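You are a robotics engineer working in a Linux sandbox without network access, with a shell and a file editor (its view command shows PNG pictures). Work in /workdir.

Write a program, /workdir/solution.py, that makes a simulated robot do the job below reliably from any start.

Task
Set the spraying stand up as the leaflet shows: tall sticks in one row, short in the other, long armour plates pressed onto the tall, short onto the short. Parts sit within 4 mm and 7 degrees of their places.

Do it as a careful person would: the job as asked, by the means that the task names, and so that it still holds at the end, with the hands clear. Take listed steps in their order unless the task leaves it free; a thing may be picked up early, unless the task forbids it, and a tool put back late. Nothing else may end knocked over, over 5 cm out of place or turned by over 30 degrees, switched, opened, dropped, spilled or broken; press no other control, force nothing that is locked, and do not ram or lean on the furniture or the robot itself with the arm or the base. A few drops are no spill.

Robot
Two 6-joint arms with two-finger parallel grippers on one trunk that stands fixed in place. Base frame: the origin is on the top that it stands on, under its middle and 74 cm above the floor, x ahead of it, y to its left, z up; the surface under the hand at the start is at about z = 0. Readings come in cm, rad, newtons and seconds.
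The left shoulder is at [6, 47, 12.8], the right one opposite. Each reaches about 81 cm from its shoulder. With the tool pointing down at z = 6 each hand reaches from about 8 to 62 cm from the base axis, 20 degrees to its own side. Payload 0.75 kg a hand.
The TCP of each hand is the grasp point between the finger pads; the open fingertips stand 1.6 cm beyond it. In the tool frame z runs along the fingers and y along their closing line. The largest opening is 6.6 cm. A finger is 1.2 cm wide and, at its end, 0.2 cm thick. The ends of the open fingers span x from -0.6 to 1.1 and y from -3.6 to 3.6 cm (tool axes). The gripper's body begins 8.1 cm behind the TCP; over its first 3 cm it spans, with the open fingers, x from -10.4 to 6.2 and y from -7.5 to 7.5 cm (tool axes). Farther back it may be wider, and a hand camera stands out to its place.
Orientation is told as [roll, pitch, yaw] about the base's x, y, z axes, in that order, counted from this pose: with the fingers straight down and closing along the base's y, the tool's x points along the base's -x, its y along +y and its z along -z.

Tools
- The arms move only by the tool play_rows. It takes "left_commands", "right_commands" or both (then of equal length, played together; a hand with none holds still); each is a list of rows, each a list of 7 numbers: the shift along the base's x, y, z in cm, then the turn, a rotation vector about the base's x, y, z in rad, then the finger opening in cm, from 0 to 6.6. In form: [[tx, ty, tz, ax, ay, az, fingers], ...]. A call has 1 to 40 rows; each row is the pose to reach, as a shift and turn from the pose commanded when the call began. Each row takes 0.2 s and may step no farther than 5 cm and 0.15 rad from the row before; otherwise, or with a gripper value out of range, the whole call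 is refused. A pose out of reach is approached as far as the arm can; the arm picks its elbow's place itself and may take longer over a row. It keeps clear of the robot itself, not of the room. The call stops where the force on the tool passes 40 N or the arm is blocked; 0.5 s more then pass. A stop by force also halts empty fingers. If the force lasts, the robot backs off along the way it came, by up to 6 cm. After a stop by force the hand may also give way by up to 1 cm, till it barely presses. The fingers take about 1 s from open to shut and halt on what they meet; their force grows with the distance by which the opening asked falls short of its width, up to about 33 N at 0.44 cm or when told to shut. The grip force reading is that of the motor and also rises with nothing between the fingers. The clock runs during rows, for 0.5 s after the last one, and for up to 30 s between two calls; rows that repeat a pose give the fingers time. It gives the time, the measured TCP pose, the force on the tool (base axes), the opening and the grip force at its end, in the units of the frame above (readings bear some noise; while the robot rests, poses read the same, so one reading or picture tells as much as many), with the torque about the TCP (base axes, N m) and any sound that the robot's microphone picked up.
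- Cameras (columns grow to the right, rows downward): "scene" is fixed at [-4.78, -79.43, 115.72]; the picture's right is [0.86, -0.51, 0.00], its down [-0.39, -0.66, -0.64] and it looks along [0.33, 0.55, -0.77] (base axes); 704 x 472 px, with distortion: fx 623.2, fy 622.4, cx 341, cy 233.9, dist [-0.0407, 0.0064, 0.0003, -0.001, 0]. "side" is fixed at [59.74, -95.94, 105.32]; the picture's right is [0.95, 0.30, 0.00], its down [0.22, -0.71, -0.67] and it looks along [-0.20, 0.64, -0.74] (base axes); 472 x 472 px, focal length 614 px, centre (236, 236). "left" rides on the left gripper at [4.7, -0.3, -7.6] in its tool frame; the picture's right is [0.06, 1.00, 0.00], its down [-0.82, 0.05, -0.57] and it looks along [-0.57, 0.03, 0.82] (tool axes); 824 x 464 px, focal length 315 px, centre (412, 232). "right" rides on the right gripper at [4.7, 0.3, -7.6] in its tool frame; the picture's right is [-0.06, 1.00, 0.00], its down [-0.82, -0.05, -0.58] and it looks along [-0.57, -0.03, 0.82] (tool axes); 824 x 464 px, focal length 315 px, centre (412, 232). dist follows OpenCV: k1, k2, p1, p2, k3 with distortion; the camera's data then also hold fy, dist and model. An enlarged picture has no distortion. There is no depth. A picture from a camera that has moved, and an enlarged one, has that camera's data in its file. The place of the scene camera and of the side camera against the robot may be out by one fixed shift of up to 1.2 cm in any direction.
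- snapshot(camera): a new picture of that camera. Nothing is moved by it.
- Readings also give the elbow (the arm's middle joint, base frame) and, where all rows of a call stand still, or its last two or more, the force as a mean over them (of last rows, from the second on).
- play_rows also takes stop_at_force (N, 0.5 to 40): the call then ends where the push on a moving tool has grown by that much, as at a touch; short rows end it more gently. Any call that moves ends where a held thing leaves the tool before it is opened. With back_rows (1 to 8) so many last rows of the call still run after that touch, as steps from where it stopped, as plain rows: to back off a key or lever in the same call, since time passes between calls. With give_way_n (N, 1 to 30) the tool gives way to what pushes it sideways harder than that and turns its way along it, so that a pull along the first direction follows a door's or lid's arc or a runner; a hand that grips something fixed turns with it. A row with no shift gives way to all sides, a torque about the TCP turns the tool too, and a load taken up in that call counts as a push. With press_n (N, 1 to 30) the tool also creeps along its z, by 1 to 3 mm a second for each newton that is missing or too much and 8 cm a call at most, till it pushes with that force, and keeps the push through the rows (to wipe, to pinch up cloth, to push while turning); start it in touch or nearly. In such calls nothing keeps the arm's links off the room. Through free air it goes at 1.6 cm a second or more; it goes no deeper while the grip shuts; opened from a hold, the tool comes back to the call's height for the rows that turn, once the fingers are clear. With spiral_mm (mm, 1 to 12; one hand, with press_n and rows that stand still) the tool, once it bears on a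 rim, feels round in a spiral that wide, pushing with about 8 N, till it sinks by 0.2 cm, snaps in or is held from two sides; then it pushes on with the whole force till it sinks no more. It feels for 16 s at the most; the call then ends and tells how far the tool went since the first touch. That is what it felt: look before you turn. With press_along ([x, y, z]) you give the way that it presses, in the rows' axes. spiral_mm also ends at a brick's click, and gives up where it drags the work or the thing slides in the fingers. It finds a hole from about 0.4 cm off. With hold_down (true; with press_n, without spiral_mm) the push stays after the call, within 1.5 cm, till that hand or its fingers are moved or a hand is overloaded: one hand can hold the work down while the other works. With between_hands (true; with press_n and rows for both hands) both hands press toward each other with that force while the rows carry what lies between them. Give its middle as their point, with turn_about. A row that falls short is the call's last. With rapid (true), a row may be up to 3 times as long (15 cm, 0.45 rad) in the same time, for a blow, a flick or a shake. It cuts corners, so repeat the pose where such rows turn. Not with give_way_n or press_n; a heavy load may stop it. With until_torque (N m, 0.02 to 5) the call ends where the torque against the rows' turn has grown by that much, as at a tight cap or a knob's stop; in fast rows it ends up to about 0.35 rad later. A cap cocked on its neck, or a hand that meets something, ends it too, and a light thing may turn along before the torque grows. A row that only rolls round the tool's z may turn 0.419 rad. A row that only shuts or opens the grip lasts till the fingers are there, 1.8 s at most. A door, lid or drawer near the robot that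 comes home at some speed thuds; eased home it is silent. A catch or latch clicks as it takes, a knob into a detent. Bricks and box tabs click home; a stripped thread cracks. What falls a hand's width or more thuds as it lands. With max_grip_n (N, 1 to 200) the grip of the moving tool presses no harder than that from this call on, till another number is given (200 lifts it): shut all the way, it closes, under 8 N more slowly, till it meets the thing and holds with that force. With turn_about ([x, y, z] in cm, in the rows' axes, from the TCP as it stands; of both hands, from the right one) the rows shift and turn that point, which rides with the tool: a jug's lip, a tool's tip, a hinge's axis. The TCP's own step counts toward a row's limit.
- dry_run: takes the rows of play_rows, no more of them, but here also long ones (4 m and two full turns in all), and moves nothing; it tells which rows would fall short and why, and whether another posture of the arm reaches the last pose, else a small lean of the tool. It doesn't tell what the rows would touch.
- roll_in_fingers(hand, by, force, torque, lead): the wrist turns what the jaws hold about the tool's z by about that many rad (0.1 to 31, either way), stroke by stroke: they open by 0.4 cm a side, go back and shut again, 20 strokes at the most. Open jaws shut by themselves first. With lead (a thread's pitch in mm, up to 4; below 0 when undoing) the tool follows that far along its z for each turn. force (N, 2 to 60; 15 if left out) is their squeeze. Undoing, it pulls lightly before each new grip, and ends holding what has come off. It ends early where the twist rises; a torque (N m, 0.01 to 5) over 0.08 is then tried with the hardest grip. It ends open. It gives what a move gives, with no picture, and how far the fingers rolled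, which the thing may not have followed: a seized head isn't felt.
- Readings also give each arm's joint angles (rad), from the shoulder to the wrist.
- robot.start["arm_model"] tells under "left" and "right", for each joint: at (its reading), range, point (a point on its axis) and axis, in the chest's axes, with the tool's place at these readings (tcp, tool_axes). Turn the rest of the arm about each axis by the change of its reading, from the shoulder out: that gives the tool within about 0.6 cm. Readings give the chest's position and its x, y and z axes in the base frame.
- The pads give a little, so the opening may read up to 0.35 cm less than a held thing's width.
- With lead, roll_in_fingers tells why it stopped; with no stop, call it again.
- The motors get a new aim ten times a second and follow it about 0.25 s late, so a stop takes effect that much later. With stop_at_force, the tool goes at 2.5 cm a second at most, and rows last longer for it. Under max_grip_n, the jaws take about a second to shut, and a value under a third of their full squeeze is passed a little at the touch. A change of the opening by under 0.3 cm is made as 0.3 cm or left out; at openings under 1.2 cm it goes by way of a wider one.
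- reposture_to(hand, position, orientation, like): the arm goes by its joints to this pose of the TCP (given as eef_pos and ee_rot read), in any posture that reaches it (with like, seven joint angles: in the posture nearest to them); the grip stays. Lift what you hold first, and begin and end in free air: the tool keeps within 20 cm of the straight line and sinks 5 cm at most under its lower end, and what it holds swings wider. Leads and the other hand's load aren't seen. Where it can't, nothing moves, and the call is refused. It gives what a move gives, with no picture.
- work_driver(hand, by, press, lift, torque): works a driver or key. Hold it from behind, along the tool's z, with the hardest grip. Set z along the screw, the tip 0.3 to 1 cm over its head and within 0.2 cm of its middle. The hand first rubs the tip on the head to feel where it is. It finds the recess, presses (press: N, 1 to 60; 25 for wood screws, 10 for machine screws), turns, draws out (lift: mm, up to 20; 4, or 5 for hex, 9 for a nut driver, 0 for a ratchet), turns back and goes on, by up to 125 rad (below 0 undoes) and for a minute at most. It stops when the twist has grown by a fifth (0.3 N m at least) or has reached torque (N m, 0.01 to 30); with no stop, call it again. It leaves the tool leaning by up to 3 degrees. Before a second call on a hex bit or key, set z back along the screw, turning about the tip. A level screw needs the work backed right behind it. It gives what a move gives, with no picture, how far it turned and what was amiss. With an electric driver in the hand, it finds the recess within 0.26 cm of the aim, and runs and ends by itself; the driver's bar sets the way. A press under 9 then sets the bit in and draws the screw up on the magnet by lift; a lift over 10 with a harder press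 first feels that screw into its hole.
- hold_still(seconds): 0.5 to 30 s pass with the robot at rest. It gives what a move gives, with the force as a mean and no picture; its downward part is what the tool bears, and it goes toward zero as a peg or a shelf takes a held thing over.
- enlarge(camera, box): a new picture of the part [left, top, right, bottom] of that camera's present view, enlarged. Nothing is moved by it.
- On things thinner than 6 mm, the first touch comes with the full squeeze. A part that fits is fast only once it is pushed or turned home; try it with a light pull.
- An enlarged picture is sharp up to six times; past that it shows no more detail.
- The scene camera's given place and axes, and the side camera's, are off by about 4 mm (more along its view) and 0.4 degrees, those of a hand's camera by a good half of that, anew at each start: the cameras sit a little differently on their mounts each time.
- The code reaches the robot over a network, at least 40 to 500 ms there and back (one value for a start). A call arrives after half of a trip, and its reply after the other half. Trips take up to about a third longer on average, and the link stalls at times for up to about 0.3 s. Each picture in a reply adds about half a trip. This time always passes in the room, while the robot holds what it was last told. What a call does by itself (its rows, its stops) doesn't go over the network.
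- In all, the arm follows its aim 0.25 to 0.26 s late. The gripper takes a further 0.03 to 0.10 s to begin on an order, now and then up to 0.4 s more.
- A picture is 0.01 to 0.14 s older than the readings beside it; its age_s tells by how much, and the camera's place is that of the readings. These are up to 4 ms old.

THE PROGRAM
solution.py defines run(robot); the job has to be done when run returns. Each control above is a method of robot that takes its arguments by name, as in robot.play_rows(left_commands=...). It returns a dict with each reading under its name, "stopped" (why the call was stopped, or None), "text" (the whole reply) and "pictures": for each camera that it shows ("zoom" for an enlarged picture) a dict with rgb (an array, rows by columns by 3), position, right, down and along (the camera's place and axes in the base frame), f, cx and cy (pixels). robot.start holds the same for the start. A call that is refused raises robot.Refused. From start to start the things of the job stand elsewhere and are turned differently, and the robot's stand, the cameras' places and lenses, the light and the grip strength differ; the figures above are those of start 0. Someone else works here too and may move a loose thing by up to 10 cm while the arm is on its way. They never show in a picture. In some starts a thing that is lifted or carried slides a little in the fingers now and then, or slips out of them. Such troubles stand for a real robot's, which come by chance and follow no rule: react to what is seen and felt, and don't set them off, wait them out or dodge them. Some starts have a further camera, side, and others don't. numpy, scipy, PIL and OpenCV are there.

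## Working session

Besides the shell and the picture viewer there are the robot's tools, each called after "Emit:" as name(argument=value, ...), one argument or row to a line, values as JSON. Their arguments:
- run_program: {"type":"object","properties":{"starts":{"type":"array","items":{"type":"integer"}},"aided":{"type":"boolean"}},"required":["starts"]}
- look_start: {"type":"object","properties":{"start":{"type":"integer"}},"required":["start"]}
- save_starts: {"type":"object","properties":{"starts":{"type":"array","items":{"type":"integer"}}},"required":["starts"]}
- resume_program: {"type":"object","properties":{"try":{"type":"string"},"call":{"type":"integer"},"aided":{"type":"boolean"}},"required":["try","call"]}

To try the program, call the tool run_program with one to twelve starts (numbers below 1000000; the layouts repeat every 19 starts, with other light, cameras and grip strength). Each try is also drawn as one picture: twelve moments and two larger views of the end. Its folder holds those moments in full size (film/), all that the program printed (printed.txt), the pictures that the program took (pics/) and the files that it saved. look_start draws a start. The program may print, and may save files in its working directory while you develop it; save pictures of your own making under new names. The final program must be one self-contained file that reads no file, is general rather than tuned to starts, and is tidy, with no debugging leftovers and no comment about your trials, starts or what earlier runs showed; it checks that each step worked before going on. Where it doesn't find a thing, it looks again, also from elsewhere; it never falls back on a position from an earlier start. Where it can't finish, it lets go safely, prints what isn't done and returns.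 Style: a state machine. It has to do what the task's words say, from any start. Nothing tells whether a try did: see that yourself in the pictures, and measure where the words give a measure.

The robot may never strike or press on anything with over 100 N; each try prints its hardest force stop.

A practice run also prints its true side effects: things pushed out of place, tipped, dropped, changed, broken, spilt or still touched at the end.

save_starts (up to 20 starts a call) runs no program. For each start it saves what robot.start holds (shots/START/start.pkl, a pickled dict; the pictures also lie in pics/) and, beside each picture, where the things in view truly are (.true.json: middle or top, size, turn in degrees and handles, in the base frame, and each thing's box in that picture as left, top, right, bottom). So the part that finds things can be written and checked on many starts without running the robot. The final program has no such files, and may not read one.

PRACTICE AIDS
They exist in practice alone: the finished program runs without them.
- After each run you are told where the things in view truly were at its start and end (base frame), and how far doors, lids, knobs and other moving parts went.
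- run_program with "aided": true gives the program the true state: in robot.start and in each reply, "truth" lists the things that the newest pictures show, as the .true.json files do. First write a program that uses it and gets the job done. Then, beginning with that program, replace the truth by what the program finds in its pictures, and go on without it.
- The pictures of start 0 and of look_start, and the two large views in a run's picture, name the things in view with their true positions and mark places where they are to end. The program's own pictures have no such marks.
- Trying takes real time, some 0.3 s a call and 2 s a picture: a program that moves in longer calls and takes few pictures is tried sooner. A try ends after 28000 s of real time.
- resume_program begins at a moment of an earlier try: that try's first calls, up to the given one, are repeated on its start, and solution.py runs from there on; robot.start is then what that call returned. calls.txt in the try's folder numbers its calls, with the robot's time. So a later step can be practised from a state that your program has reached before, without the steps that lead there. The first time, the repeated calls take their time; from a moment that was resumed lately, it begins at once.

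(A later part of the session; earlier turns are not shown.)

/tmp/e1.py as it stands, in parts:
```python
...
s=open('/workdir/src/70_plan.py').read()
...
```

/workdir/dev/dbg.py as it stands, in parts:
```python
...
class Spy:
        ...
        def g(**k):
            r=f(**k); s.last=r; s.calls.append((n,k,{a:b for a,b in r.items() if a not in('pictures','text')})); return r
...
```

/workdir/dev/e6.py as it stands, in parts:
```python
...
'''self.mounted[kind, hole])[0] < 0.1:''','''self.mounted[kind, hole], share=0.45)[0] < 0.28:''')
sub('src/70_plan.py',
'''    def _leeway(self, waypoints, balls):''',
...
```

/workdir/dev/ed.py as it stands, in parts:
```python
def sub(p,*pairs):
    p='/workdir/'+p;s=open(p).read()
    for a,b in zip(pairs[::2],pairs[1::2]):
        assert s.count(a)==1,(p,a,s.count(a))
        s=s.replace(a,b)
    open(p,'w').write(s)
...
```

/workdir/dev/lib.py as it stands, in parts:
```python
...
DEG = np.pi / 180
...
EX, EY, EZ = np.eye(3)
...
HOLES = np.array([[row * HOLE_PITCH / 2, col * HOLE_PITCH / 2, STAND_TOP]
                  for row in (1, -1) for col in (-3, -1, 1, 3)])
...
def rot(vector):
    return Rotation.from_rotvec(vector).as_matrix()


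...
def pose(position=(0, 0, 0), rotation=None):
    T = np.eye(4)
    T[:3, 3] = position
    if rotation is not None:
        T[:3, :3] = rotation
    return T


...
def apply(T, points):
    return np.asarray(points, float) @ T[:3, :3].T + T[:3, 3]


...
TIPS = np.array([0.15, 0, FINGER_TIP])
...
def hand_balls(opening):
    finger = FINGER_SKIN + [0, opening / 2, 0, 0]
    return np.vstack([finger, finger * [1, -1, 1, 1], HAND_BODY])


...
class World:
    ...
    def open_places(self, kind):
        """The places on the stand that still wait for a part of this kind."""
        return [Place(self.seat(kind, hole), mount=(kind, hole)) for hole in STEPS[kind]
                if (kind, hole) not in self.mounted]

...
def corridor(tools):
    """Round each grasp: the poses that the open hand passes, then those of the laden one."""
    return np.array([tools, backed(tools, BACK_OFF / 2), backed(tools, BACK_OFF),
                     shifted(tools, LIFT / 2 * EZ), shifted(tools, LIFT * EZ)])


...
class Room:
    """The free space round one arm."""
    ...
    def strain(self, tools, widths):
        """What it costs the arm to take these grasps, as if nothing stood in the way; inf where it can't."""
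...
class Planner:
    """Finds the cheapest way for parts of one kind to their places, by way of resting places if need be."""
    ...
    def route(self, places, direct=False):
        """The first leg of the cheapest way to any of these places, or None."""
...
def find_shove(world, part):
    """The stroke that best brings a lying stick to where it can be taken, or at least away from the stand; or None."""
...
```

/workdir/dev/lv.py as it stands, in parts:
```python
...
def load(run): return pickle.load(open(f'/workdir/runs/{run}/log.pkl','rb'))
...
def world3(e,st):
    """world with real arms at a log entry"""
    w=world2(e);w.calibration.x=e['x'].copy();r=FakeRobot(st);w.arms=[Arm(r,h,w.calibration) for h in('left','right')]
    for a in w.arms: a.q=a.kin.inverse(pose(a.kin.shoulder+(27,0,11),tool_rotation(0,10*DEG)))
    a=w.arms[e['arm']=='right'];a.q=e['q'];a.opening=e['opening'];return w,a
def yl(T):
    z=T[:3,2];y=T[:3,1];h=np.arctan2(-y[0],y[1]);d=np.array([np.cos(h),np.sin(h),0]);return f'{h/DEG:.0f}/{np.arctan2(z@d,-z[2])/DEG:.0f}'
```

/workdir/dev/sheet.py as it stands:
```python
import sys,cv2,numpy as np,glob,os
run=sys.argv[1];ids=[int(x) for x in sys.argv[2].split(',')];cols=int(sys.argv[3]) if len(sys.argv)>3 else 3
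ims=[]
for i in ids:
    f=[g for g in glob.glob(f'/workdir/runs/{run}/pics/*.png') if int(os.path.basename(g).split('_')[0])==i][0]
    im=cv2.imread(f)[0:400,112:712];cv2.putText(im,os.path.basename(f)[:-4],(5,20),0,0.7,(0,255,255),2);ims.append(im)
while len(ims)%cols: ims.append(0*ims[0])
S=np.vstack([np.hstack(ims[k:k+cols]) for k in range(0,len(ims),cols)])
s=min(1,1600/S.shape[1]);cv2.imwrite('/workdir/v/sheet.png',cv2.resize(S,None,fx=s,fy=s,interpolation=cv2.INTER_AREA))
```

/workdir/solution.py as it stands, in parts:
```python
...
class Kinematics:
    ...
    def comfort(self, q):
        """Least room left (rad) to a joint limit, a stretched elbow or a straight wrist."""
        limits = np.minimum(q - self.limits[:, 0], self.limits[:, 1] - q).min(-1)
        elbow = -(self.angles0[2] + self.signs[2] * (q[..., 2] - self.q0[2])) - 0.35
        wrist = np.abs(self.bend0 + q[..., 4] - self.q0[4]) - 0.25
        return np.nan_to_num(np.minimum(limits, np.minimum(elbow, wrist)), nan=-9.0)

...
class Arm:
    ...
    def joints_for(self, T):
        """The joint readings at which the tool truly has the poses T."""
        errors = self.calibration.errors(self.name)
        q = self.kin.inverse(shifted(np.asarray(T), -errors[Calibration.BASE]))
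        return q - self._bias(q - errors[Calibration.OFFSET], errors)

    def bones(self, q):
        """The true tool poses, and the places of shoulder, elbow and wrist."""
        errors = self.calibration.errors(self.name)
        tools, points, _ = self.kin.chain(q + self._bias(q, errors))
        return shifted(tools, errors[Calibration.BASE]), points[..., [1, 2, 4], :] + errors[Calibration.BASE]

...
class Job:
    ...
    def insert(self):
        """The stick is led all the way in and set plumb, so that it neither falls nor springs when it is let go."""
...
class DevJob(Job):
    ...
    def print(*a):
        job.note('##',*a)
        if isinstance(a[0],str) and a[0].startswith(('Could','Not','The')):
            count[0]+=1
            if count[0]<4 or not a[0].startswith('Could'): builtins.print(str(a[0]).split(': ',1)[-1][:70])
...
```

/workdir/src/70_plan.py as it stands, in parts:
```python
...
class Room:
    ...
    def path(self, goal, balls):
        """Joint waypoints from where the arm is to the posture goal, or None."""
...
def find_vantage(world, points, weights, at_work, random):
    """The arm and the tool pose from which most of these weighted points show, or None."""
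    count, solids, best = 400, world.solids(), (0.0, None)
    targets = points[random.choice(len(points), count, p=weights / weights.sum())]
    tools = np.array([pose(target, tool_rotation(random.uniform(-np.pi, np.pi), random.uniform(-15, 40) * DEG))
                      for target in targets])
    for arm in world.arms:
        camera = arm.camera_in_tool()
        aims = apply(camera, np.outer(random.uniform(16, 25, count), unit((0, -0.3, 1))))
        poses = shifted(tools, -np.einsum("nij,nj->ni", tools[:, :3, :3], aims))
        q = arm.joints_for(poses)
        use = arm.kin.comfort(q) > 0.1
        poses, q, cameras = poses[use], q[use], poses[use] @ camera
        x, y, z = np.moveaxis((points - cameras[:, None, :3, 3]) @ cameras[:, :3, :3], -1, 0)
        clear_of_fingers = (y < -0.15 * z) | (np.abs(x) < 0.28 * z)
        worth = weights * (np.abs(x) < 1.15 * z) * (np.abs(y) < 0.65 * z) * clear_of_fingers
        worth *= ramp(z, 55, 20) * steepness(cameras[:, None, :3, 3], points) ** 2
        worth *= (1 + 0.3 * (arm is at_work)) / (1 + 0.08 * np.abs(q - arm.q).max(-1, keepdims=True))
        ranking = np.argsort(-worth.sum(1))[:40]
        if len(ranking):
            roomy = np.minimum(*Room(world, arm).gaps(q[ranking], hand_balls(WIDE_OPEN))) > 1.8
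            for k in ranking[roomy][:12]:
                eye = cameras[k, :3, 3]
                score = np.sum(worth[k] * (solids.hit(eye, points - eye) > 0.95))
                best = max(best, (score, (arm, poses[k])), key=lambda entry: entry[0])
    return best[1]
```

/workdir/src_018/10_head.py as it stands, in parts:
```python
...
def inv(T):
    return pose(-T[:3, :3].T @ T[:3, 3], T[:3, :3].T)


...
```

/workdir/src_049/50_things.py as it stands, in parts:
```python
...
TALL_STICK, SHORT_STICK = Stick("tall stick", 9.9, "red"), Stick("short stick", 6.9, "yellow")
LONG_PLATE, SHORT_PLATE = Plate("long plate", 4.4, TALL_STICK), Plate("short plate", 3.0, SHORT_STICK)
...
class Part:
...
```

```bash
cd /workdir && python3 - <<'EOF'
import sys; sys.path.insert(0,'dev')
from ed import sub
sub('src/70_plan.py',
'''    """The arm and the tool pose from which most of these weighted points show, or None."""
''','''    """The arm and the tool pose from which most of these weighted points show, or None.

    A wall may stand right beside the robot, so elbow and hand stay about within the width of its shoulders.
    """
''',
'''        use = arm.kin.comfort(q) > 0.1
        poses, q, cameras''','''        outwards = arm.side * np.c_[arm.bones(q)[1][..., 1], poses[:, 1, 3]]
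        use = (arm.kin.comfort(q) > 0.1) & (outwards.max(1) < outwards[:, 0] + 2)
        poses, q, cameras''')
EOF
dev/build.sh && cat > dev/y2.py <<'EOF'
from lv import *
import warnings; warnings.simplefilter('error')
L=load('051_start188');e=L[152];w,a=world3(e,188);g=np.random.default_rng(0)
for p in [(10,40,0),(20,55,0),(52,-46,0),(50,42,0),(14,-33,0),(8,14,0),(44,-10,11),(60,50,0),(20,-55,0)]:
    v=find_vantage(w,np.array([p],float),np.ones(1),a,g)
    print(p,v and (v[0].name,v[1][:3,3].round(0),v[0].bones(v[0].joints_for(v[1]))[1][1].round(0)))
EOF
(cd dev && python3 y2.py); awk 'length>120' solution.py | wc -l; python3 dev/unused.py 2>&1 | tail -3; rm -rf src_052; cp -r src src_052; tail -3 solution.py
```

```text
(10, 40, 0) None
(20, 55, 0) ('left', array([24., 49., 13.]), array([-0., 48., 43.]))
(52, -46, 0) ('right', array([ 51., -45.,   9.]), array([ 20., -45.,  40.]))
(50, 42, 0) ('left', array([46., 44., 11.]), array([13., 47., 42.]))
(14, -33, 0) ('right', array([ 19., -31.,   9.]), array([  7., -45.,  43.]))
(8, 14, 0) ('right', array([11., 11., 12.]), array([  9., -21.,  30.]))
(44, -10, 11) ('right', array([ 43., -10.,  20.]), array([ 18., -33.,  37.]))
(60, 50, 0) ('left', array([55., 48., 10.]), array([20., 47., 40.]))
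(20, -55, 0) ('right', array([ 26., -47.,  10.]), array([  8., -46.,  43.]))
0
def inspect
def recover
def finish

def run(robot):
    Job(robot).run()
Exception ignored in: <_io.FileIO name='/workdir/runs/051_start188/log.pkl' mode='rb' closefd=True>
Traceback (most recent call last):
  File "/workdir/dev/lv.py", line 9, in load
    def load(run): return pickle.load(open(f'/workdir/runs/{run}/log.pkl','rb'))
ResourceWarning: unclosed file <_io.BufferedReader name='/workdir/runs/051_start188/log.pkl'>
Exception ignored in: <_io.FileIO name='/workdir/shots/17/start.pkl' mode='rb' closefd=True>
Traceback (most recent call last):
  File "/workdir/dev/lv.py", line 76, in __init__
    def __init__(s,n): s.start=pickle.load(open(f'/workdir/shots/{n%19}/start.pkl','rb'))
ResourceWarning: unclosed file <_io.BufferedReader name='/workdir/shots/17/start.pkl'>
```

Emit:
run_program(
  starts=[204,205,206,207,208,209,210,211,212,213,214,215],
)

```text
start 204: the program ran to its end; ended at 995 s after 547 calls; force stops 0; side effects: none; picture: runs/052_start204/film.png
truly, at the start (base frame, cm): tall painting stick middle [44.0, 19.0, 6.1], turned -90.0 degrees; tall painting stick middle [44.0, 24.0, 6.1], turned -90.0 degrees; tall painting stick middle [44.0, 29.0, 6.1], turned -90.0 degrees; tall painting stick middle [44.0, 34.0, 6.1], turned -90.0 degrees; short painting stick middle [44.0, -19.0, 4.6], turned -90.0 degrees; short painting stick middle [44.0, -24.0, 4.6], turned -90.0 degrees; short painting stick middle [44.0, -29.0, 4.6], turned -90.0 degrees; short painting stick middle [44.0, -34.0, 4.6], turned -90.0 degrees; long bent armour plate middle [49.6, 12.0, 1.5], turned 90.0 degrees; long bent armour plate middle [37.4, 39.1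, 1.5], turned -25.0 degrees; long bent armour plate middle [23.0, -9.2, 1.5], turned 20.0 degrees; long bent armour plate middle [27.6, 30.4, 1.5], turned 125.0 degrees; short bent armour plate middle [43.5, -14.8, 1.5], turned 19.0 degrees; short bent armour plate middle [39.3, -39.3, 1.5], turned -106.0 degrees; short bent armour plate middle [21.1, -2.0, 1.5], turned 168.0 degrees; short bent armour plate middle [14.7, -22.1, 0.7], turned 167.0 degrees
truly, at the end (base frame, cm): tall painting stick middle [44.2, -8.0, 6.5], turned 160.0 degrees; tall painting stick middle [44.1, 8.2, 6.5], turned -107.0 degrees; tall painting stick middle [44.1, 2.8, 6.5], turned -64.0 degrees; tall painting stick middle [44.2, -2.6, 6.5], turned -132.0 degrees; short painting stick middle [38.7, 8.2, 5.0], turned -29.0 degrees; short painting stick middle [38.8, -8.0, 5.0], turned -109.0 degrees; short painting stick middle [38.7, 2.8, 5.0], turned -116.0 degrees; short painting stick middle [38.8, -2.6, 5.0], turned -119.0 degrees; long bent armour plate middle [44.1, 8.2, 11.2], turned 89.0 degrees; long bent armour plate middle [44.2, -8.0, 11.2], turned -93.0 degrees; long bent armour plate middle [44.2, -2.6, 11.2], turned -89.0 degrees; long bent armour plate middle [44.1, 2.8, 11.2], turned -90.0 degrees; short bent armour plate middle [38.8, -8.0, 8.2], turned 91.0 degrees; short bent armour plate middle [38.7, 8.2, 8.2], turned -90.0 degrees; short bent armour plate middle [38.7, 2.8, 8.2], turned 90.0 degrees; short bent armour plate middle [38.8, -2.6, 8.2], turned -91.0 degrees
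The stand is set up.

start 205: the program ran to its end; ended at 1177 s after 653 calls; force stops 0; side effects: none; picture: runs/052_start205/film.png
truly, at the start (base frame, cm): tall painting stick middle [44.0, 14.0, 6.1], turned -90.0 degrees; tall painting stick middle [44.0, 19.0, 6.1], turned -90.0 degrees; tall painting stick middle [44.0, 24.0, 6.1], turned -90.0 degrees; tall painting stick middle [44.0, 29.0, 6.1], turned -90.0 degrees; short painting stick middle [44.0, -24.0, 4.6], turned -90.0 degrees; short painting stick middle [44.0, -29.0, 4.6], turned -90.0 degrees; short painting stick middle [44.0, -34.0, 4.6], turned -90.0 degrees; short painting stick middle [44.0, -39.0, 4.6], turned -90.0 degrees; long bent armour plate middle [50.2, 14.8, 1.5], turned 157.0 degrees; long bent armour plate middle [48.8, 23.2, 1.5], turned 70.0 degrees; long bent armour plate middle [27.3, -16.2, 1.5], turned -99.0 degrees; long bent armour plate middle [14.9, 11.4, 0.7], turned 29.0 degrees; short bent armour plate middle [32.2, -19.4, 1.5], turned 68.0 degrees; short bent armour plate middle [40.8, -29.5, 1.5], turned -111.0 degrees; short bent armour plate middle [14.3, -4.5, 0.7], turned -17.0 degrees; short bent armour plate middle [17.1, -30.2, 0.7], turned 35.0 degrees
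truly, at the end (base frame, cm): tall painting stick middle [44.3, -13.0, 6.5], turned 95.0 degrees; tall painting stick middle [44.3, -7.7, 6.5], turned 25.0 degrees; tall painting stick middle [44.3, 3.2, 6.5], turned -97.0 degrees; tall painting stick middle [44.3, -2.2, 6.5], turned -114.0 degrees; short painting stick middle [38.9, 3.1, 5.0], turned -45.0 degrees; short painting stick middle [38.8, -13.1, 5.0], turned -102.0 degrees; short painting stick middle [38.9, -7.6, 5.0], turned -128.0 degrees; short painting stick middle [38.9, -2.2, 5.0], turned -118.0 degrees; long bent armour plate middle [44.3, 3.2, 11.2], turned 89.0 degrees; long bent armour plate middle [44.3, -7.7, 11.2], turned -90.0 degrees; long bent armour plate middle [44.3, -2.2, 11.2], turned 91.0 degrees; long bent armour plate middle [44.3, -13.0, 11.2], turned 90.0 degrees; short bent armour plate middle [38.9, -2.2, 8.2], turned 90.0 degrees; short bent armour plate middle [38.8, -13.1, 8.2], turned -90.0 degrees; short bent armour plate middle [38.9, 3.1, 8.2], turned -89.0 degrees; short bent armour plate middle [38.9, -7.6, 8.2], turned 90.0 degrees
Could not turn a mounted plate into line: the fingers do not get round the long plate
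Could not hover over the part and measure it: the short plate does not show where it was
The stand is set up.

start 206: the program ran to its end; ended at 1369 s after 687 calls; force stops 0; side effects: none; picture: runs/052_start206/film.png
truly, at the start (base frame, cm): tall painting stick middle [44.0, 14.0, 6.1], turned -90.0 degrees; tall painting stick middle [44.0, 19.0, 6.1], turned -90.0 degrees; tall painting stick middle [44.0, 24.0, 6.1], turned -90.0 degrees; tall painting stick middle [44.0, 29.0, 6.1], turned -90.0 degrees; short painting stick middle [44.0, -24.0, 4.6], turned -90.0 degrees; short painting stick middle [44.0, -29.0, 4.6], turned -90.0 degrees; short painting stick middle [44.0, -34.0, 4.6], turned -90.0 degrees; short painting stick middle [44.0, -39.0, 4.6], turned -90.0 degrees; long bent armour plate middle [31.2, -2.1, 1.5], turned 13.0 degrees; long bent armour plate middle [30.1, 32.7, 1.5], turned 161.0 degrees; long bent armour plate middle [18.1, -14.3, 0.7], turned 177.0 degrees; long bent armour plate middle [27.2, -7.0, 1.5], turned -142.0 degrees; short bent armour plate middle [32.6, -16.5, 1.5], turned 142.0 degrees; short bent armour plate middle [50.4, -42.9, 1.5], turned -17.0 degrees; short bent armour plate middle [21.1, -0.9, 1.5], turned -41.0 degrees; short bent armour plate middle [20.0, -34.3, 1.3], turned -54.0 degrees
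truly, at the end (base frame, cm): tall painting stick middle [44.1, -13.1, 6.5], turned -143.0 degrees; tall painting stick middle [44.1, -7.7, 6.5], turned 74.0 degrees; tall painting stick middle [44.2, 3.1, 6.5], turned -100.0 degrees; tall painting stick middle [44.2, -2.3, 6.5], turned -115.0 degrees; short painting stick middle [38.8, 3.1, 5.0], turned -37.0 degrees; short painting stick middle [41.8, -6.9, 3.8], turned 142.0 degrees; short painting stick middle [38.7, -7.7, 5.0], turned -116.0 degrees; short painting stick middle [38.8, -2.3, 5.0], turned -120.0 degrees; long bent armour plate middle [44.2, 3.1, 11.2], turned -91.0 degrees; long bent armour plate middle [44.1, -7.7, 11.2], turned 87.0 degrees; long bent armour plate middle [44.1, -13.1, 11.2], turned -89.0 degrees; long bent armour plate middle [44.2, -2.3, 11.2], turned -90.0 degrees; short bent armour plate middle [38.7, -7.7, 8.2], turned 91.0 degrees; short bent armour plate middle [38.8, -2.3, 8.2], turned 89.0 degrees; short bent armour plate middle [38.8, 3.1, 8.2], turned -90.0 degrees; short bent armour plate middle [27.5, 0.0, 1.5], turned -1.0 degrees
Could not press a plate onto its stick: the short plate finds no stick under it
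Could not decide which part goes where next: no short stick is in sight and in reach
Could not decide which part goes where next: no short stick is in sight and in reach
Could not decide which part goes where next: no short stick is in sight and in reach
Could not decide which part goes where next: no short stick is in sight and in reach
Could not decide which part goes where next: no short stick is in sight and in reach
Could not decide which part goes where next: no short stick is in sight and in reach
Could not decide which part goes where next: no short stick is in sight and in reach
Not done: short stick 1, short plate 1

start 207: the program ran to its end; ended at 928 s after 523 calls; force stops 0; side effects: none; picture: runs/052_start207/film.png
truly, at the start (base frame, cm): tall painting stick middle [44.0, 9.0, 6.1], turned -90.0 degrees; tall painting stick middle [44.0, 14.0, 6.1], turned -90.0 degrees; tall painting stick middle [44.0, 19.0, 6.1], turned -90.0 degrees; tall painting stick middle [44.0, 24.0, 6.1], turned -90.0 degrees; short painting stick middle [44.0, -29.0, 4.6], turned -90.0 degrees; short painting stick middle [44.0, -34.0, 4.6], turned -90.0 degrees; short painting stick middle [44.0, -39.0, 4.6], turned -90.0 degrees; short painting stick middle [44.0, -44.0, 4.6], turned -90.0 degrees; long bent armour plate middle [35.1, 10.7, 1.5], turned 46.0 degrees; long bent armour plate middle [39.8, 20.8, 1.5], turned 168.0 degrees; long bent armour plate middle [24.7, -1.9, 1.5], turned -89.0 degrees; long bent armour plate middle [30.0, -12.5, 1.5], turned 22.0 degrees; short bent armour plate middle [47.7, -26.6, 1.5], turned 128.0 degrees; short bent armour plate middle [35.3, -47.0, 1.5], turned 169.0 degrees; short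 bent armour plate middle [19.5, -16.3, 1.1], turned -171.0 degrees; short bent armour plate middle [23.6, -40.6, 1.5], turned 172.0 degrees
truly, at the end (base frame, cm): tall painting stick middle [44.3, -18.0, 6.5], turned -134.0 degrees; tall painting stick middle [44.3, -12.6, 6.5], turned -164.0 degrees; tall painting stick middle [44.2, -7.3, 6.5], turned -165.0 degrees; tall painting stick middle [44.1, -1.8, 6.5], turned -106.0 degrees; short painting stick middle [38.9, -18.1, 5.0], turned -88.0 degrees; short painting stick middle [38.9, -12.7, 5.0], turned -111.0 degrees; short painting stick middle [38.8, -7.3, 5.0], turned -75.0 degrees; short painting stick middle [38.7, -1.9, 5.0], turned -71.0 degrees; long bent armour plate middle [44.1, -1.8, 11.2], turned 90.0 degrees; long bent armour plate middle [44.3, -12.6, 11.2], turned -89.0 degrees; long bent armour plate middle [44.3, -18.0, 11.2], turned -89.0 degrees; long bent armour plate middle [44.2, -7.3, 11.2], turned 90.0 degrees; short bent armour plate middle [38.8, -7.3, 8.2], turned 91.0 degrees; short bent armour plate middle [38.7, -1.9, 8.2], turned -89.0 degrees; short bent armour plate middle [38.9, -18.1, 8.2], turned 91.0 degrees; short bent armour plate middle [38.9, -12.7, 8.2], turned -89.0 degrees
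The stand is set up.

start 208: the program ran to its end; ended at 1106 s after 642 calls; force stops 0; side effects: none; picture: runs/052_start208/film.png
truly, at the start (base frame, cm): tall painting stick middle [44.0, 19.0, 6.1], turned -90.0 degrees; tall painting stick middle [44.0, 24.0, 6.1], turned -90.0 degrees; tall painting stick middle [44.0, 29.0, 6.1], turned -90.0 degrees; tall painting stick middle [44.0, 34.0, 6.1], turned -90.0 degrees; short painting stick middle [44.0, -19.0, 4.6], turned -90.0 degrees; short painting stick middle [44.0, -24.0, 4.6], turned -90.0 degrees; short painting stick middle [44.0, -29.0, 4.6], turned -90.0 degrees; short painting stick middle [44.0, -34.0, 4.6], turned -90.0 degrees; long bent armour plate middle [31.5, 20.9, 1.5], turned -11.0 degrees; long bent armour plate middle [40.1, 25.7, 1.5], turned -93.0 degrees; long bent armour plate middle [14.6, -4.9, 0.7], turned 108.0 degrees; long bent armour plate middle [13.3, 5.8, 0.7], turned 149.0 degrees; short bent armour plate middle [38.7, 15.9, 1.5], turned 17.0 degrees; short bent armour plate middle [32.9, -30.7, 1.5], turned 11.0 degrees; short bent armour plate middle [25.5, -0.5, 1.5], turned 59.0 degrees; short bent armour plate middle [19.9, -27.7, 1.3], turned 147.0 degrees
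truly, at the end (base frame, cm): tall painting stick middle [44.1, -8.1, 6.5], turned 73.0 degrees; tall painting stick middle [44.1, 2.7, 6.5], turned -78.0 degrees; tall painting stick middle [44.1, 8.1, 6.5], turned -67.0 degrees; tall painting stick middle [44.1, -2.7, 6.5], turned -135.0 degrees; short painting stick middle [38.7, 8.0, 5.0], turned -134.0 degrees; short painting stick middle [38.8, -8.1, 5.0], turned -104.0 degrees; short painting stick middle [38.8, -2.7, 5.0], turned -119.0 degrees; short painting stick middle [38.7, 2.7, 5.0], turned -116.0 degrees; long bent armour plate middle [44.1, 2.7, 11.2], turned 91.0 degrees; long bent armour plate middle [44.1, -8.1, 11.2], turned 90.0 degrees; long bent armour plate middle [44.1, 8.1, 11.2], turned 91.0 degrees; long bent armour plate middle [44.1, -2.7, 11.2], turned 89.0 degrees; short bent armour plate middle [38.7, 2.7, 8.2], turned -90.0 degrees; short bent armour plate middle [38.7, 8.0, 8.2], turned 90.0 degrees; short bent armour plate middle [38.8, -8.1, 8.2], turned -90.0 degrees; short bent armour plate middle [38.8, -2.7, 8.2], turned 90.0 degrees
Could not hover over the part and measure it: the long plate does not show where it was
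The stand is set up.

start 209: the program ran to its end; ended at 928 s after 528 calls; force stops 0; side effects: none; picture: runs/052_start209/film.png
truly, at the start (base frame, cm): tall painting stick middle [44.0, 9.0, 6.1], turned -90.0 degrees; tall painting stick middle [44.0, 14.0, 6.1], turned -90.0 degrees; tall painting stick middle [44.0, 19.0, 6.1], turned -90.0 degrees; tall painting stick middle [44.0, 24.0, 6.1], turned -90.0 degrees; short painting stick middle [44.0, -29.0, 4.6], turned -90.0 degrees; short painting stick middle [44.0, -34.0, 4.6], turned -90.0 degrees; short painting stick middle [44.0, -39.0, 4.6], turned -90.0 degrees; short painting stick middle [44.0, -44.0, 4.6], turned -90.0 degrees; long bent armour plate middle [35.1, 4.6, 1.5], turned -14.0 degrees; long bent armour plate middle [48.5, 31.5, 1.0], turned -19.0 degrees; long bent armour plate middle [15.6, -7.0, 0.7], turned -141.0 degrees; long bent armour plate middle [25.6, 23.4, 1.5], turned 119.0 degrees; short bent armour plate middle [38.7, -24.5, 1.5], turned 83.0 degrees; short bent armour plate middle [46.2, -48.2, 1.5], turned 133.0 degrees; short bent armour plate middle [23.2, -6.7, 1.5], turned 99.0 degrees; short bent armour plate middle [27.6, -32.7, 1.5], turned 81.0 degrees
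truly, at the end (base frame, cm): tall painting stick middle [44.2, -18.1, 6.5], turned -147.0 degrees; tall painting stick middle [44.1, -12.7, 6.5], turned -151.0 degrees; tall painting stick middle [44.1, -1.9, 6.5], turned -105.0 degrees; tall painting stick middle [44.1, -7.3, 6.5], turned -88.0 degrees; short painting stick middle [38.8, -18.1, 5.0], turned -104.0 degrees; short painting stick middle [38.8, -12.7, 5.0], turned -119.0 degrees; short painting stick middle [38.8, -7.3, 5.0], turned -119.0 degrees; short painting stick middle [38.7, -1.9, 5.0], turned -95.0 degrees; long bent armour plate middle [44.1, -7.3, 11.2], turned 91.0 degrees; long bent armour plate middle [44.2, -18.1, 11.2], turned -89.0 degrees; long bent armour plate middle [44.1, -1.9, 11.2], turned 90.0 degrees; long bent armour plate middle [44.1, -12.7, 11.2], turned 90.0 degrees; short bent armour plate middle [38.8, -12.7, 8.2], turned 91.0 degrees; short bent armour plate middle [38.8, -7.3, 8.2], turned -89.0 degrees; short bent armour plate middle [38.7, -1.9, 8.2], turned 90.0 degrees; short bent armour plate middle [38.8, -18.1, 8.2], turned 89.0 degrees
Could not hover over the part and measure it: the long plate does not show where it was
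The stand is set up.

start 210: the program ran to its end; ended at 976 s after 562 calls; force stops 0; side effects: none; picture: runs/052_start210/film.png
truly, at the start (base frame, cm): tall painting stick middle [44.0, 14.0, 6.1], turned -90.0 degrees; tall painting stick middle [44.0, 19.0, 6.1], turned -90.0 degrees; tall painting stick middle [44.0, 24.0, 6.1], turned -90.0 degrees; tall painting stick middle [44.0, 29.0, 6.1], turned -90.0 degrees; short painting stick middle [44.0, -24.0, 4.6], turned -90.0 degrees; short painting stick middle [44.0, -29.0, 4.6], turned -90.0 degrees; short painting stick middle [44.0, -34.0, 4.6], turned -90.0 degrees; short painting stick middle [44.0, -39.0, 4.6], turned -90.0 degrees; long bent armour plate middle [39.4, 10.6, 1.5], turned -24.0 degrees; long bent armour plate middle [36.6, 22.6, 1.5], turned -140.0 degrees; long bent armour plate middle [19.0, -15.4, 1.1], turned -20.0 degrees; long bent armour plate middle [29.9, 9.1, 1.5], turned 1.0 degrees; short bent armour plate middle [40.9, -22.0, 1.5], turned 89.0 degrees; short bent armour plate middle [30.9, -42.6, 1.5], turned -150.0 degrees; short bent armour plate middle [23.4, -22.9, 1.5], turned -75.0 degrees; short bent armour plate middle [23.0, -36.0, 1.5], turned 30.0 degrees
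truly, at the end (base frame, cm): tall painting stick middle [44.3, -13.1, 6.5], turned -163.0 degrees; tall painting stick middle [44.2, -7.7, 6.5], turned -144.0 degrees; tall painting stick middle [44.1, 3.1, 6.5], turned -106.0 degrees; tall painting stick middle [44.2, -2.2, 6.5], turned -103.0 degrees; short painting stick middle [38.8, -2.3, 5.0], turned -116.0 degrees; short painting stick middle [38.7, 3.1, 5.0], turned -59.0 degrees; short painting stick middle [38.9, -13.1, 5.0], turned -90.0 degrees; short painting stick middle [38.8, -7.7, 5.0], turned -119.0 degrees; long bent armour plate middle [44.3, -13.1, 11.2], turned -89.0 degrees; long bent armour plate middle [44.2, -2.2, 11.2], turned 90.0 degrees; long bent armour plate middle [44.2, -7.7, 11.2], turned -90.0 degrees; long bent armour plate middle [44.1, 3.1, 11.2], turned 91.0 degrees; short bent armour plate middle [38.8, -7.7, 8.2], turned 90.0 degrees; short bent armour plate middle [38.7, 3.1, 8.2], turned -89.0 degrees; short bent armour plate middle [38.9, -13.1, 8.2], turned -89.0 degrees; short bent armour plate middle [38.8, -2.3, 8.2], turned -90.0 degrees
Could not close the fingers on the part: the long plate is not where it was
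Could not put a stick into its hole: the short stick misses its hole
The stand is set up.

start 211: the program ran to its end; ended at 854 s after 506 calls; force stops 0; side effects: none; picture: runs/052_start211/film.png
truly, at the start (base frame, cm): tall painting stick middle [44.0, 14.0, 6.1], turned -90.0 degrees; tall painting stick middle [44.0, 19.0, 6.1], turned -90.0 degrees; tall painting stick middle [44.0, 24.0, 6.1], turned -90.0 degrees; tall painting stick middle [44.0, 29.0, 6.1], turned -90.0 degrees; short painting stick middle [44.0, -24.0, 4.6], turned -90.0 degrees; short painting stick middle [44.0, -29.0, 4.6], turned -90.0 degrees; short painting stick middle [44.0, -34.0, 4.6], turned -90.0 degrees; short painting stick middle [44.0, -39.0, 4.6], turned -90.0 degrees; long bent armour plate middle [31.5, 5.7, 1.5], turned -90.0 degrees; long bent armour plate middle [42.5, 36.6, 1.0], turned 13.0 degrees; long bent armour plate middle [25.2, 26.9, 1.5], turned -85.0 degrees; long bent armour plate middle [21.2, 9.3, 1.5], turned 76.0 degrees; short bent armour plate middle [46.3, -19.3, 1.5], turned -40.0 degrees; short bent armour plate middle [52.0, -45.4, 0.7], turned 114.0 degrees; short bent armour plate middle [24.2, -7.6, 1.5], turned -27.0 degrees; short bent armour plate middle [17.2, -32.3, 0.7], turned -89.0 degrees
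truly, at the end (base frame, cm): tall painting stick middle [44.2, -13.1, 6.5], turned 104.0 degrees; tall painting stick middle [44.2, -7.6, 6.5], turned -165.0 degrees; tall painting stick middle [44.2, 3.1, 6.5], turned -105.0 degrees; short painting stick middle [38.8, 3.1, 5.0], turned -45.0 degrees; short painting stick middle [38.8, -13.1, 5.0], turned -103.0 degrees; short painting stick middle [38.8, -7.7, 5.0], turned -123.0 degrees; short painting stick middle [38.8, -2.3, 5.0], turned -120.0 degrees; long bent armour plate middle [44.2, -7.6, 11.2], turned -90.0 degrees; long bent armour plate middle [44.2, -13.1, 11.2], turned 90.0 degrees; long bent armour plate middle [44.2, 3.1, 11.2], turned 91.0 degrees; long bent armour plate middle [44.2, -2.3, 11.2], turned 89.0 degrees; short bent armour plate middle [38.8, -13.1, 8.2], turned -90.0 degrees; short bent armour plate middle [38.8, -2.3, 8.2], turned -89.0 degrees; short bent armour plate middle [38.8, 3.1, 8.2], turned -91.0 degrees; short bent armour plate middle [38.8, -7.7, 8.2], turned 90.0 degrees; duster middle [23.1, -71.2, 1.6], its own corners [[17.4, -77.6, 0.1], [13.3, -70.4, 0.3], [31.8, -69.3, 0.1], [29.7, -78.1, 0.1]], 27% lying open
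The stand is set up.

start 212: the program ran to its end; ended at 1184 s after 544 calls; force stops 0; side effects: none; picture: runs/052_start212/film.png
truly, at the start (base frame, cm): tall painting stick middle [44.0, 19.0, 6.1], turned -90.0 degrees; tall painting stick middle [44.0, 24.0, 6.1], turned -90.0 degrees; tall painting stick middle [44.0, 29.0, 6.1], turned -90.0 degrees; tall painting stick middle [44.0, 34.0, 6.1], turned -90.0 degrees; short painting stick middle [44.0, -19.0, 4.6], turned -90.0 degrees; short painting stick middle [44.0, -24.0, 4.6], turned -90.0 degrees; short painting stick middle [44.0, -29.0, 4.6], turned -90.0 degrees; short painting stick middle [44.0, -34.0, 4.6], turned -90.0 degrees; long bent armour plate middle [48.3, 16.0, 1.5], turned 71.0 degrees; long bent armour plate middle [31.6, 37.7, 1.5], turned 63.0 degrees; long bent armour plate middle [22.7, 22.3, 1.5], turned 138.0 degrees; long bent armour plate middle [27.0, 1.4, 1.5], turned 35.0 degrees; short bent armour plate middle [44.5, -14.9, 1.5], turned -143.0 degrees; short bent armour plate middle [51.5, -30.4, 1.0], turned -89.0 degrees; short bent armour plate middle [26.1, 8.8, 1.5], turned 76.0 degrees; short bent armour plate middle [24.0, -25.1, 1.5], turned -17.0 degrees
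truly, at the end (base frame, cm): tall painting stick middle [44.3, -8.1, 6.5], turned 178.0 degrees; tall painting stick middle [44.2, 2.7, 6.5], turned -75.0 degrees; tall painting stick middle [44.2, 8.1, 6.5], turned -102.0 degrees; tall painting stick middle [44.2, -2.7, 6.5], turned -135.0 degrees; short painting stick middle [38.9, 8.1, 5.0], turned -30.0 degrees; short painting stick middle [38.8, 2.7, 5.0], turned -150.0 degrees; short painting stick middle [38.9, -8.1, 5.0], turned -102.0 degrees; short painting stick middle [38.8, -2.7, 5.0], turned -121.0 degrees; long bent armour plate middle [44.2, 8.1, 11.2], turned 91.0 degrees; long bent armour plate middle [44.3, -8.1, 11.2], turned -91.0 degrees; long bent armour plate middle [44.2, 2.7, 11.2], turned -90.0 degrees; long bent armour plate middle [44.2, -2.7, 11.2], turned 90.0 degrees; short bent armour plate middle [38.8, -2.7, 8.2], turned -90.0 degrees; short bent armour plate middle [38.9, 8.1, 8.2], turned 90.0 degrees; short bent armour plate middle [38.8, 2.7, 8.2], turned 91.0 degrees; short bent armour plate middle [38.9, -8.1, 8.2], turned 90.0 degrees
Could not hover over the part and measure it: the short plate does not show where it was
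The stand is set up.

start 213: the program ran to its end; ended at 1310 s after 678 calls; force stops 0; side effects: none; picture: runs/052_start213/film.png
truly, at the start (base frame, cm): tall painting stick middle [44.0, 14.0, 6.1], turned -90.0 degrees; tall painting stick middle [44.0, 19.0, 6.1], turned -90.0 degrees; tall painting stick middle [44.0, 24.0, 6.1], turned -90.0 degrees; tall painting stick middle [44.0, 29.0, 6.1], turned -90.0 degrees; short painting stick middle [44.0, -24.0, 4.6], turned -90.0 degrees; short painting stick middle [44.0, -29.0, 4.6], turned -90.0 degrees; short painting stick middle [44.0, -34.0, 4.6], turned -90.0 degrees; short painting stick middle [44.0, -39.0, 4.6], turned -90.0 degrees; long bent armour plate middle [48.8, 10.3, 1.5], turned 17.0 degrees; long bent armour plate middle [48.5, 29.0, 1.5], turned -104.0 degrees; long bent armour plate middle [23.6, 12.1, 1.5], turned -68.0 degrees; long bent armour plate middle [25.0, 31.0, 1.5], turned -84.0 degrees; short bent armour plate middle [32.4, 0.0, 1.5], turned -25.0 degrees; short bent armour plate middle [48.1, -40.4, 1.5], turned -4.0 degrees; short bent armour plate middle [21.2, -11.2, 1.5], turned 87.0 degrees; short bent armour plate middle [20.7, -29.8, 1.5], turned -22.0 degrees
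truly, at the end (base frame, cm): tall painting stick middle [44.2, -13.1, 6.5], turned 165.0 degrees; tall painting stick middle [44.2, -7.8, 6.5], turned -149.0 degrees; tall painting stick middle [44.2, -2.3, 6.5], turned -106.0 degrees; tall painting stick middle [44.2, 3.1, 6.5], turned -166.0 degrees; short painting stick middle [38.9, 3.1, 5.0], turned -33.0 degrees; short painting stick middle [38.8, -13.1, 5.0], turned -101.0 degrees; short painting stick middle [38.8, -7.7, 5.0], turned -119.0 degrees; short painting stick middle [38.9, -2.4, 5.0], turned -120.0 degrees; long bent armour plate middle [44.2, 3.1, 11.2], turned -88.0 degrees; long bent armour plate middle [44.2, -2.3, 11.2], turned -90.0 degrees; long bent armour plate middle [44.2, -13.1, 11.2], turned -90.0 degrees; long bent armour plate middle [44.2, -7.8, 11.2], turned -90.0 degrees; short bent armour plate middle [38.9, 3.1, 8.2], turned -89.0 degrees; short bent armour plate middle [38.9, -2.4, 8.2], turned 90.0 degrees; short bent armour plate middle [38.8, -13.1, 8.2], turned 90.0 degrees; short bent armour plate middle [38.8, -7.7, 8.2], turned 90.0 degrees
Could not put a stick into its hole: the tall stick misses its hole
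Could not put a stick into its hole: the tall stick misses its hole
The stand is set up.

start 214: the program ran to its end; ended at 1257 s after 577 calls; force stops 0; side effects: none; picture: runs/052_start214/film.png
truly, at the start (base frame, cm): tall painting stick middle [39.0, 19.0, 6.1], turned -90.0 degrees; tall painting stick middle [39.0, 24.0, 6.1], turned -90.0 degrees; tall painting stick middle [39.0, 29.0, 6.1], turned -90.0 degrees; tall painting stick middle [39.0, 34.0, 6.1], turned -90.0 degrees; short painting stick middle [39.0, -19.0, 4.6], turned -90.0 degrees; short painting stick middle [39.0, -24.0, 4.6], turned -90.0 degrees; short painting stick middle [39.0, -29.0, 4.6], turned -90.0 degrees; short painting stick middle [39.0, -34.0, 4.6], turned -90.0 degrees; long bent armour plate middle [47.0, 17.8, 0.9], turned 73.0 degrees; long bent armour plate middle [47.1, 38.3, 0.9], turned 110.0 degrees; long bent armour plate middle [21.8, 37.2, 1.5], turned 17.0 degrees; long bent armour plate middle [24.9, 0.0, 1.5], turned -59.0 degrees; short bent armour plate middle [26.9, -16.5, 1.5], turned -110.0 degrees; short bent armour plate middle [43.9, -39.0, 1.5], turned 174.0 degrees; short bent armour plate middle [18.0, 5.7, 1.5], turned -161.0 degrees; short bent armour plate middle [21.7, -29.6, 1.5], turned -146.0 degrees
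truly, at the end (base frame, cm): tall painting stick middle [39.1, -8.1, 6.5], turned -164.0 degrees; tall painting stick middle [39.2, 8.1, 6.5], turned -107.0 degrees; tall painting stick middle [39.1, -2.7, 6.5], turned -79.0 degrees; tall painting stick middle [39.2, 2.7, 6.5], turned -136.0 degrees; short painting stick middle [33.8, 8.1, 5.0], turned -148.0 degrees; short painting stick middle [33.7, -8.0, 5.0], turned -94.0 degrees; short painting stick middle [33.8, -2.7, 5.0], turned -112.0 degrees; short painting stick middle [33.8, 2.7, 5.0], turned -121.0 degrees; long bent armour plate middle [39.2, 8.1, 11.2], turned 87.0 degrees; long bent armour plate middle [39.2, 2.7, 11.2], turned 89.0 degrees; long bent armour plate middle [39.1, -8.1, 11.2], turned 90.0 degrees; long bent armour plate middle [39.1, -2.7, 11.2], turned -90.0 degrees; short bent armour plate middle [33.8, -2.7, 8.2], turned -91.0 degrees; short bent armour plate middle [33.8, 8.1, 8.2], turned -89.0 degrees; short bent armour plate middle [33.8, 2.7, 8.2], turned -91.0 degrees; short bent armour plate middle [33.7, -8.0, 8.2], turned -91.0 degrees
Could not hover over the part and measure it: the short plate does not show where it was
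The stand is set up.

start 215: the program ran to its end; ended at 1050 s after 592 calls; force stops 0; side effects: none; picture: runs/052_start215/film.png
truly, at the start (base frame, cm): tall painting stick middle [39.0, 19.0, 6.1], turned -90.0 degrees; tall painting stick middle [39.0, 24.0, 6.1], turned -90.0 degrees; tall painting stick middle [39.0, 29.0, 6.1], turned -90.0 degrees; tall painting stick middle [39.0, 34.0, 6.1], turned -90.0 degrees; short painting stick middle [39.0, -19.0, 4.6], turned -90.0 degrees; short painting stick middle [39.0, -24.0, 4.6], turned -90.0 degrees; short painting stick middle [39.0, -29.0, 4.6], turned -90.0 degrees; short painting stick middle [39.0, -34.0, 4.6], turned -90.0 degrees; long bent armour plate middle [26.3, -9.1, 1.5], turned 150.0 degrees; long bent armour plate middle [26.6, 39.2, 1.5], turned -12.0 degrees; long bent armour plate middle [22.6, 7.8, 1.5], turned -118.0 degrees; long bent armour plate middle [16.7, 16.4, 1.5], turned -46.0 degrees; short bent armour plate middle [26.5, -1.2, 1.5], turned 69.0 degrees; short bent armour plate middle [26.3, -34.2, 1.5], turned 84.0 degrees; short bent armour plate middle [23.0, -20.1, 1.5], turned -138.0 degrees; short bent armour plate middle [14.2, -23.9, 0.7], turned 74.0 degrees
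truly, at the end (base frame, cm): tall painting stick middle [39.2, -8.0, 6.5], turned -164.0 degrees; tall painting stick middle [39.1, -2.7, 6.5], turned -121.0 degrees; tall painting stick middle [39.2, 2.7, 6.5], turned -118.0 degrees; tall painting stick middle [39.1, 8.2, 6.5], turned -112.0 degrees; short painting stick middle [33.8, 8.1, 5.0], turned -141.0 degrees; short painting stick middle [33.8, -8.0, 5.0], turned -119.0 degrees; short painting stick middle [33.7, -2.7, 5.0], turned -20.0 degrees; short painting stick middle [33.8, 2.8, 5.0], turned -119.0 degrees; long bent armour plate middle [39.2, -8.0, 11.2], turned 91.0 degrees; long bent armour plate middle [39.2, 2.7, 11.2], turned -89.0 degrees; long bent armour plate middle [39.1, -2.7, 11.2], turned -91.0 degrees; long bent armour plate middle [39.1, 8.2, 11.2], turned -89.0 degrees; short bent armour plate middle [33.8, 8.1, 8.2], turned 89.0 degrees; short bent armour plate middle [33.8, -8.0, 8.2], turned 90.0 degrees; short bent armour plate middle [33.8, 2.8, 8.2], turned -90.0 degrees; short bent armour plate middle [33.7, -2.7, 8.2], turned 90.0 degrees
Could not decide which part goes where next: no short plate is in sight and in reach
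The stand is set up.
```

```bash
cd /workdir && ids=$(ls runs/052_start206/pics | grep png | sort -n | awk -F_ '{print $1+0}' | tail -48 | awk 'NR%4==1' | paste -sd,); echo $ids; python3 dev/sheet.py 052_start206 $ids 4; awk '$4=="snapshot"{printf "%s:%d ", $1,$2}' runs/052_start206/calls.txt | tr ' ' '\n' | tail -70 | tr '\n' ' '
```

```text
543,567,581,598,616,628,647,662,683,701,724,734
413:733 415:737 418:741 420:743 423:746 427:752 429:757 431:762 438:772 440:776 443:781 446:784 451:791 453:796 455:802 462:814 465:820 470:826 476:833 485:848 488:858 490:865 495:875 497:878 502:884 505:888 518:905 521:916 523:920 530:930 532:934 536:940 540:944 546:953 548:959 550:965 559:979 561:984 566:992 568:996 570:999 575:1008 577:1011 582:1019 586:1023 589:1027 596:1038 598:1043 606:1054 608:1058 610:1063 619:1075 621:1077 629:1088 631:1092 637:1101 639:1104 646:1114 648:1116 655:1127 659:1138 669:1151 671:1155 674:1164 676:1192 678:1220 680:1249 682:1278 684:1307 686:1336 
```

View /workdir/v/sheet.png

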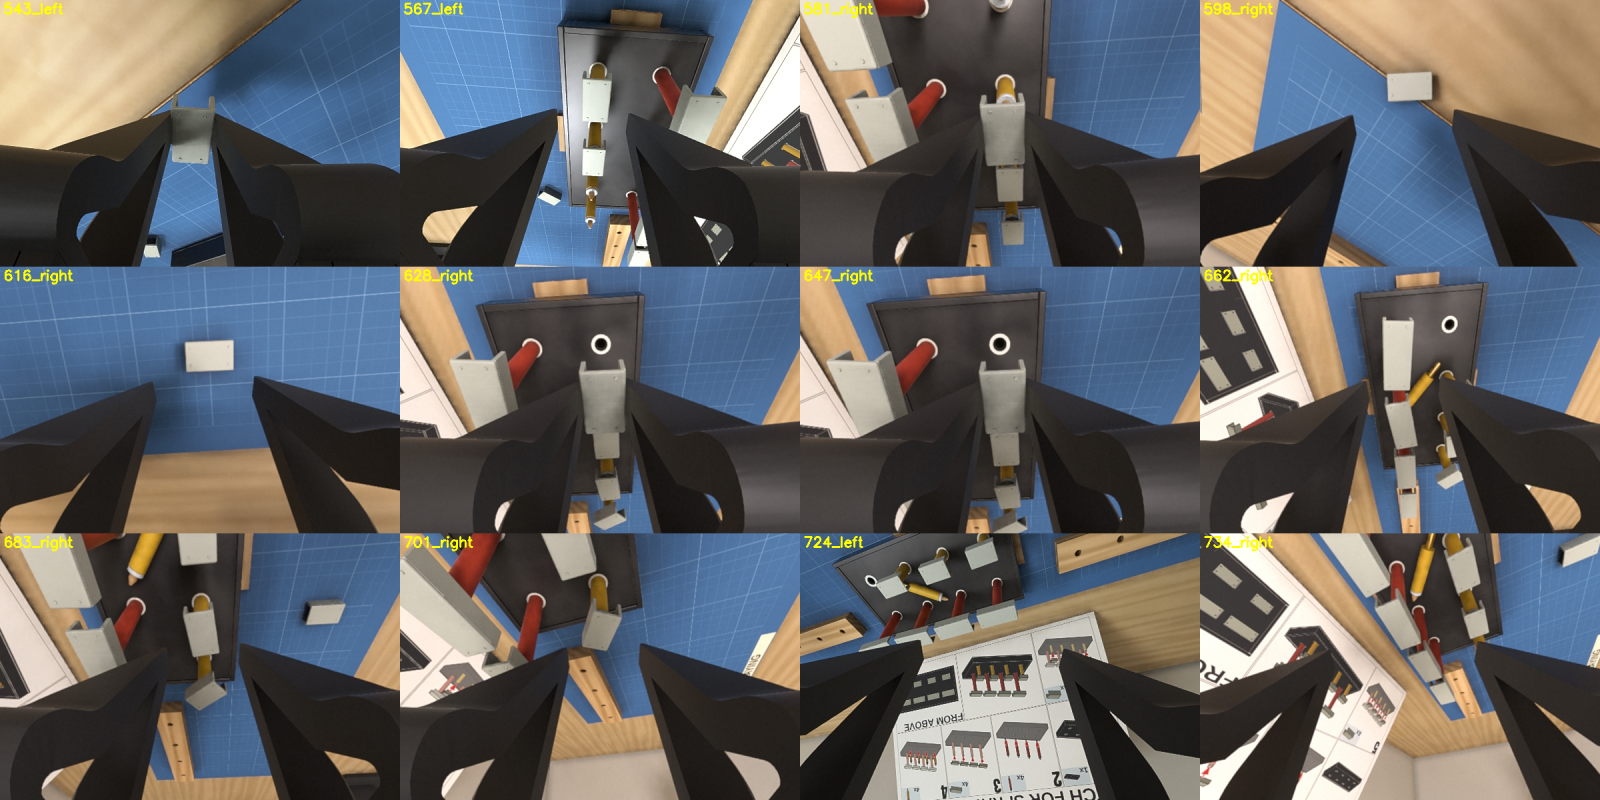

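```bash
cd /workdir/dev && cat > y3.py <<'EOF'
from lv import *
L=load('051_start187');e=L[-1]
def scene(centre,heading,empty=4,plates=(5,6,7)):
    w,a=world3(e,187);w.loose=[]
    for h in range(4,8):
        if h not in plates: w.mounted.pop((SHORT_PLATE,h),None)
    w.mounted.pop((SHORT_STICK,empty),None)
    S=w.calibration.stand
    p=Part(SHORT_STICK,S@pose((*centre,3.8),rot(EZ*heading*DEG)@rot(EY*90*DEG)));w.loose=[p]
    return w,p
if __name__=='__main__':
    print(SHORT_STICK.half,HOLES[:,:2].tolist())
    for hd in (52,56,62):
        w,p=scene((0.35,-1.9),hd)
        t=time.time();leg=Planner(w,SHORT_STICK,[p]).route(w.open_places(SHORT_STICK));print(hd,'leg',leg and leg.cost,round(time.time()-t,1))
        t=time.time();s=find_shove(w,p);print('shove',s and s[1][:3,3],round(time.time()-t,1))
        S=w.calibration.stand
        for arm in w.arms:
            room=Room(w,arm,p);g=SHORT_STICK.grasps
            tools=(p.T@SHORT_STICK.SYMMETRIES)[:,None]@g.tools;c=room.strain(tools,g.widths);ok=np.isfinite(c)
            T=tools[ok];W=np.broadcast_to(g.widths,ok.shape)[ok];q=arm.joints_for(corridor(T)[:3])
            gaps=room.gaps(q,hand_balls(1.7))[1].min(0);k=np.argsort(-gaps)[:2]
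            print('  ',arm.name,gaps[k],[apply(inv(p.T),apply(T[i],TIPS))[2].round(1) for i in k],[yl(T[i]) for i in k])
EOF
python3 y3.py; grep -n "^def grasp" -A8 ../src/50_things.py
```

```text
[0.6  0.6  3.45] [[2.7, -8.100000000000001], [2.7, -2.7], [2.7, 2.7], [2.7, 8.100000000000001], [-2.7, -8.100000000000001], [-2.7, -2.7], [-2.7, 2.7], [-2.7, 8.100000000000001]]
52 leg None 4.4
shove None 21.1
   left [-0.39 -0.39] [np.float64(1.2), np.float64(1.9)] ['51/14', '51/23']
   right [-0.39 -0.39] [np.float64(1.9), np.float64(0.8)] ['51/23', '51/23']
56 leg None 4.3
shove None 13.3
   left [-0.32 -0.38] [np.float64(0.7), np.float64(1.0)] ['55/0', '78/-21']
   right [-0.33 -0.38] [np.float64(0.7), np.float64(1.0)] ['55/0', '78/-21']
62 leg None 4.7
shove None 14.2
   left [-0.29 -0.29] [np.float64(0.5), np.float64(1.2)] ['61/12', '61/12']
   right [-0.29 -0.29] [np.float64(1.2), np.float64(0.5)] ['61/12', '61/12']
43:def grasp(point, yaw, lean, depth):
44-    """The tool's pose when a point lies between the pads, so far behind the fingertips."""
45-    R = tool_rotation(yaw * DEG, lean * DEG)
46-    return pose(point - R @ (TIPS - depth * EZ), R)
47-
48-
49-class Grasps:
50-    """Ways to hold a part: tool poses in its axes, widths, costs, and which will do for mounting it."""
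51-
```

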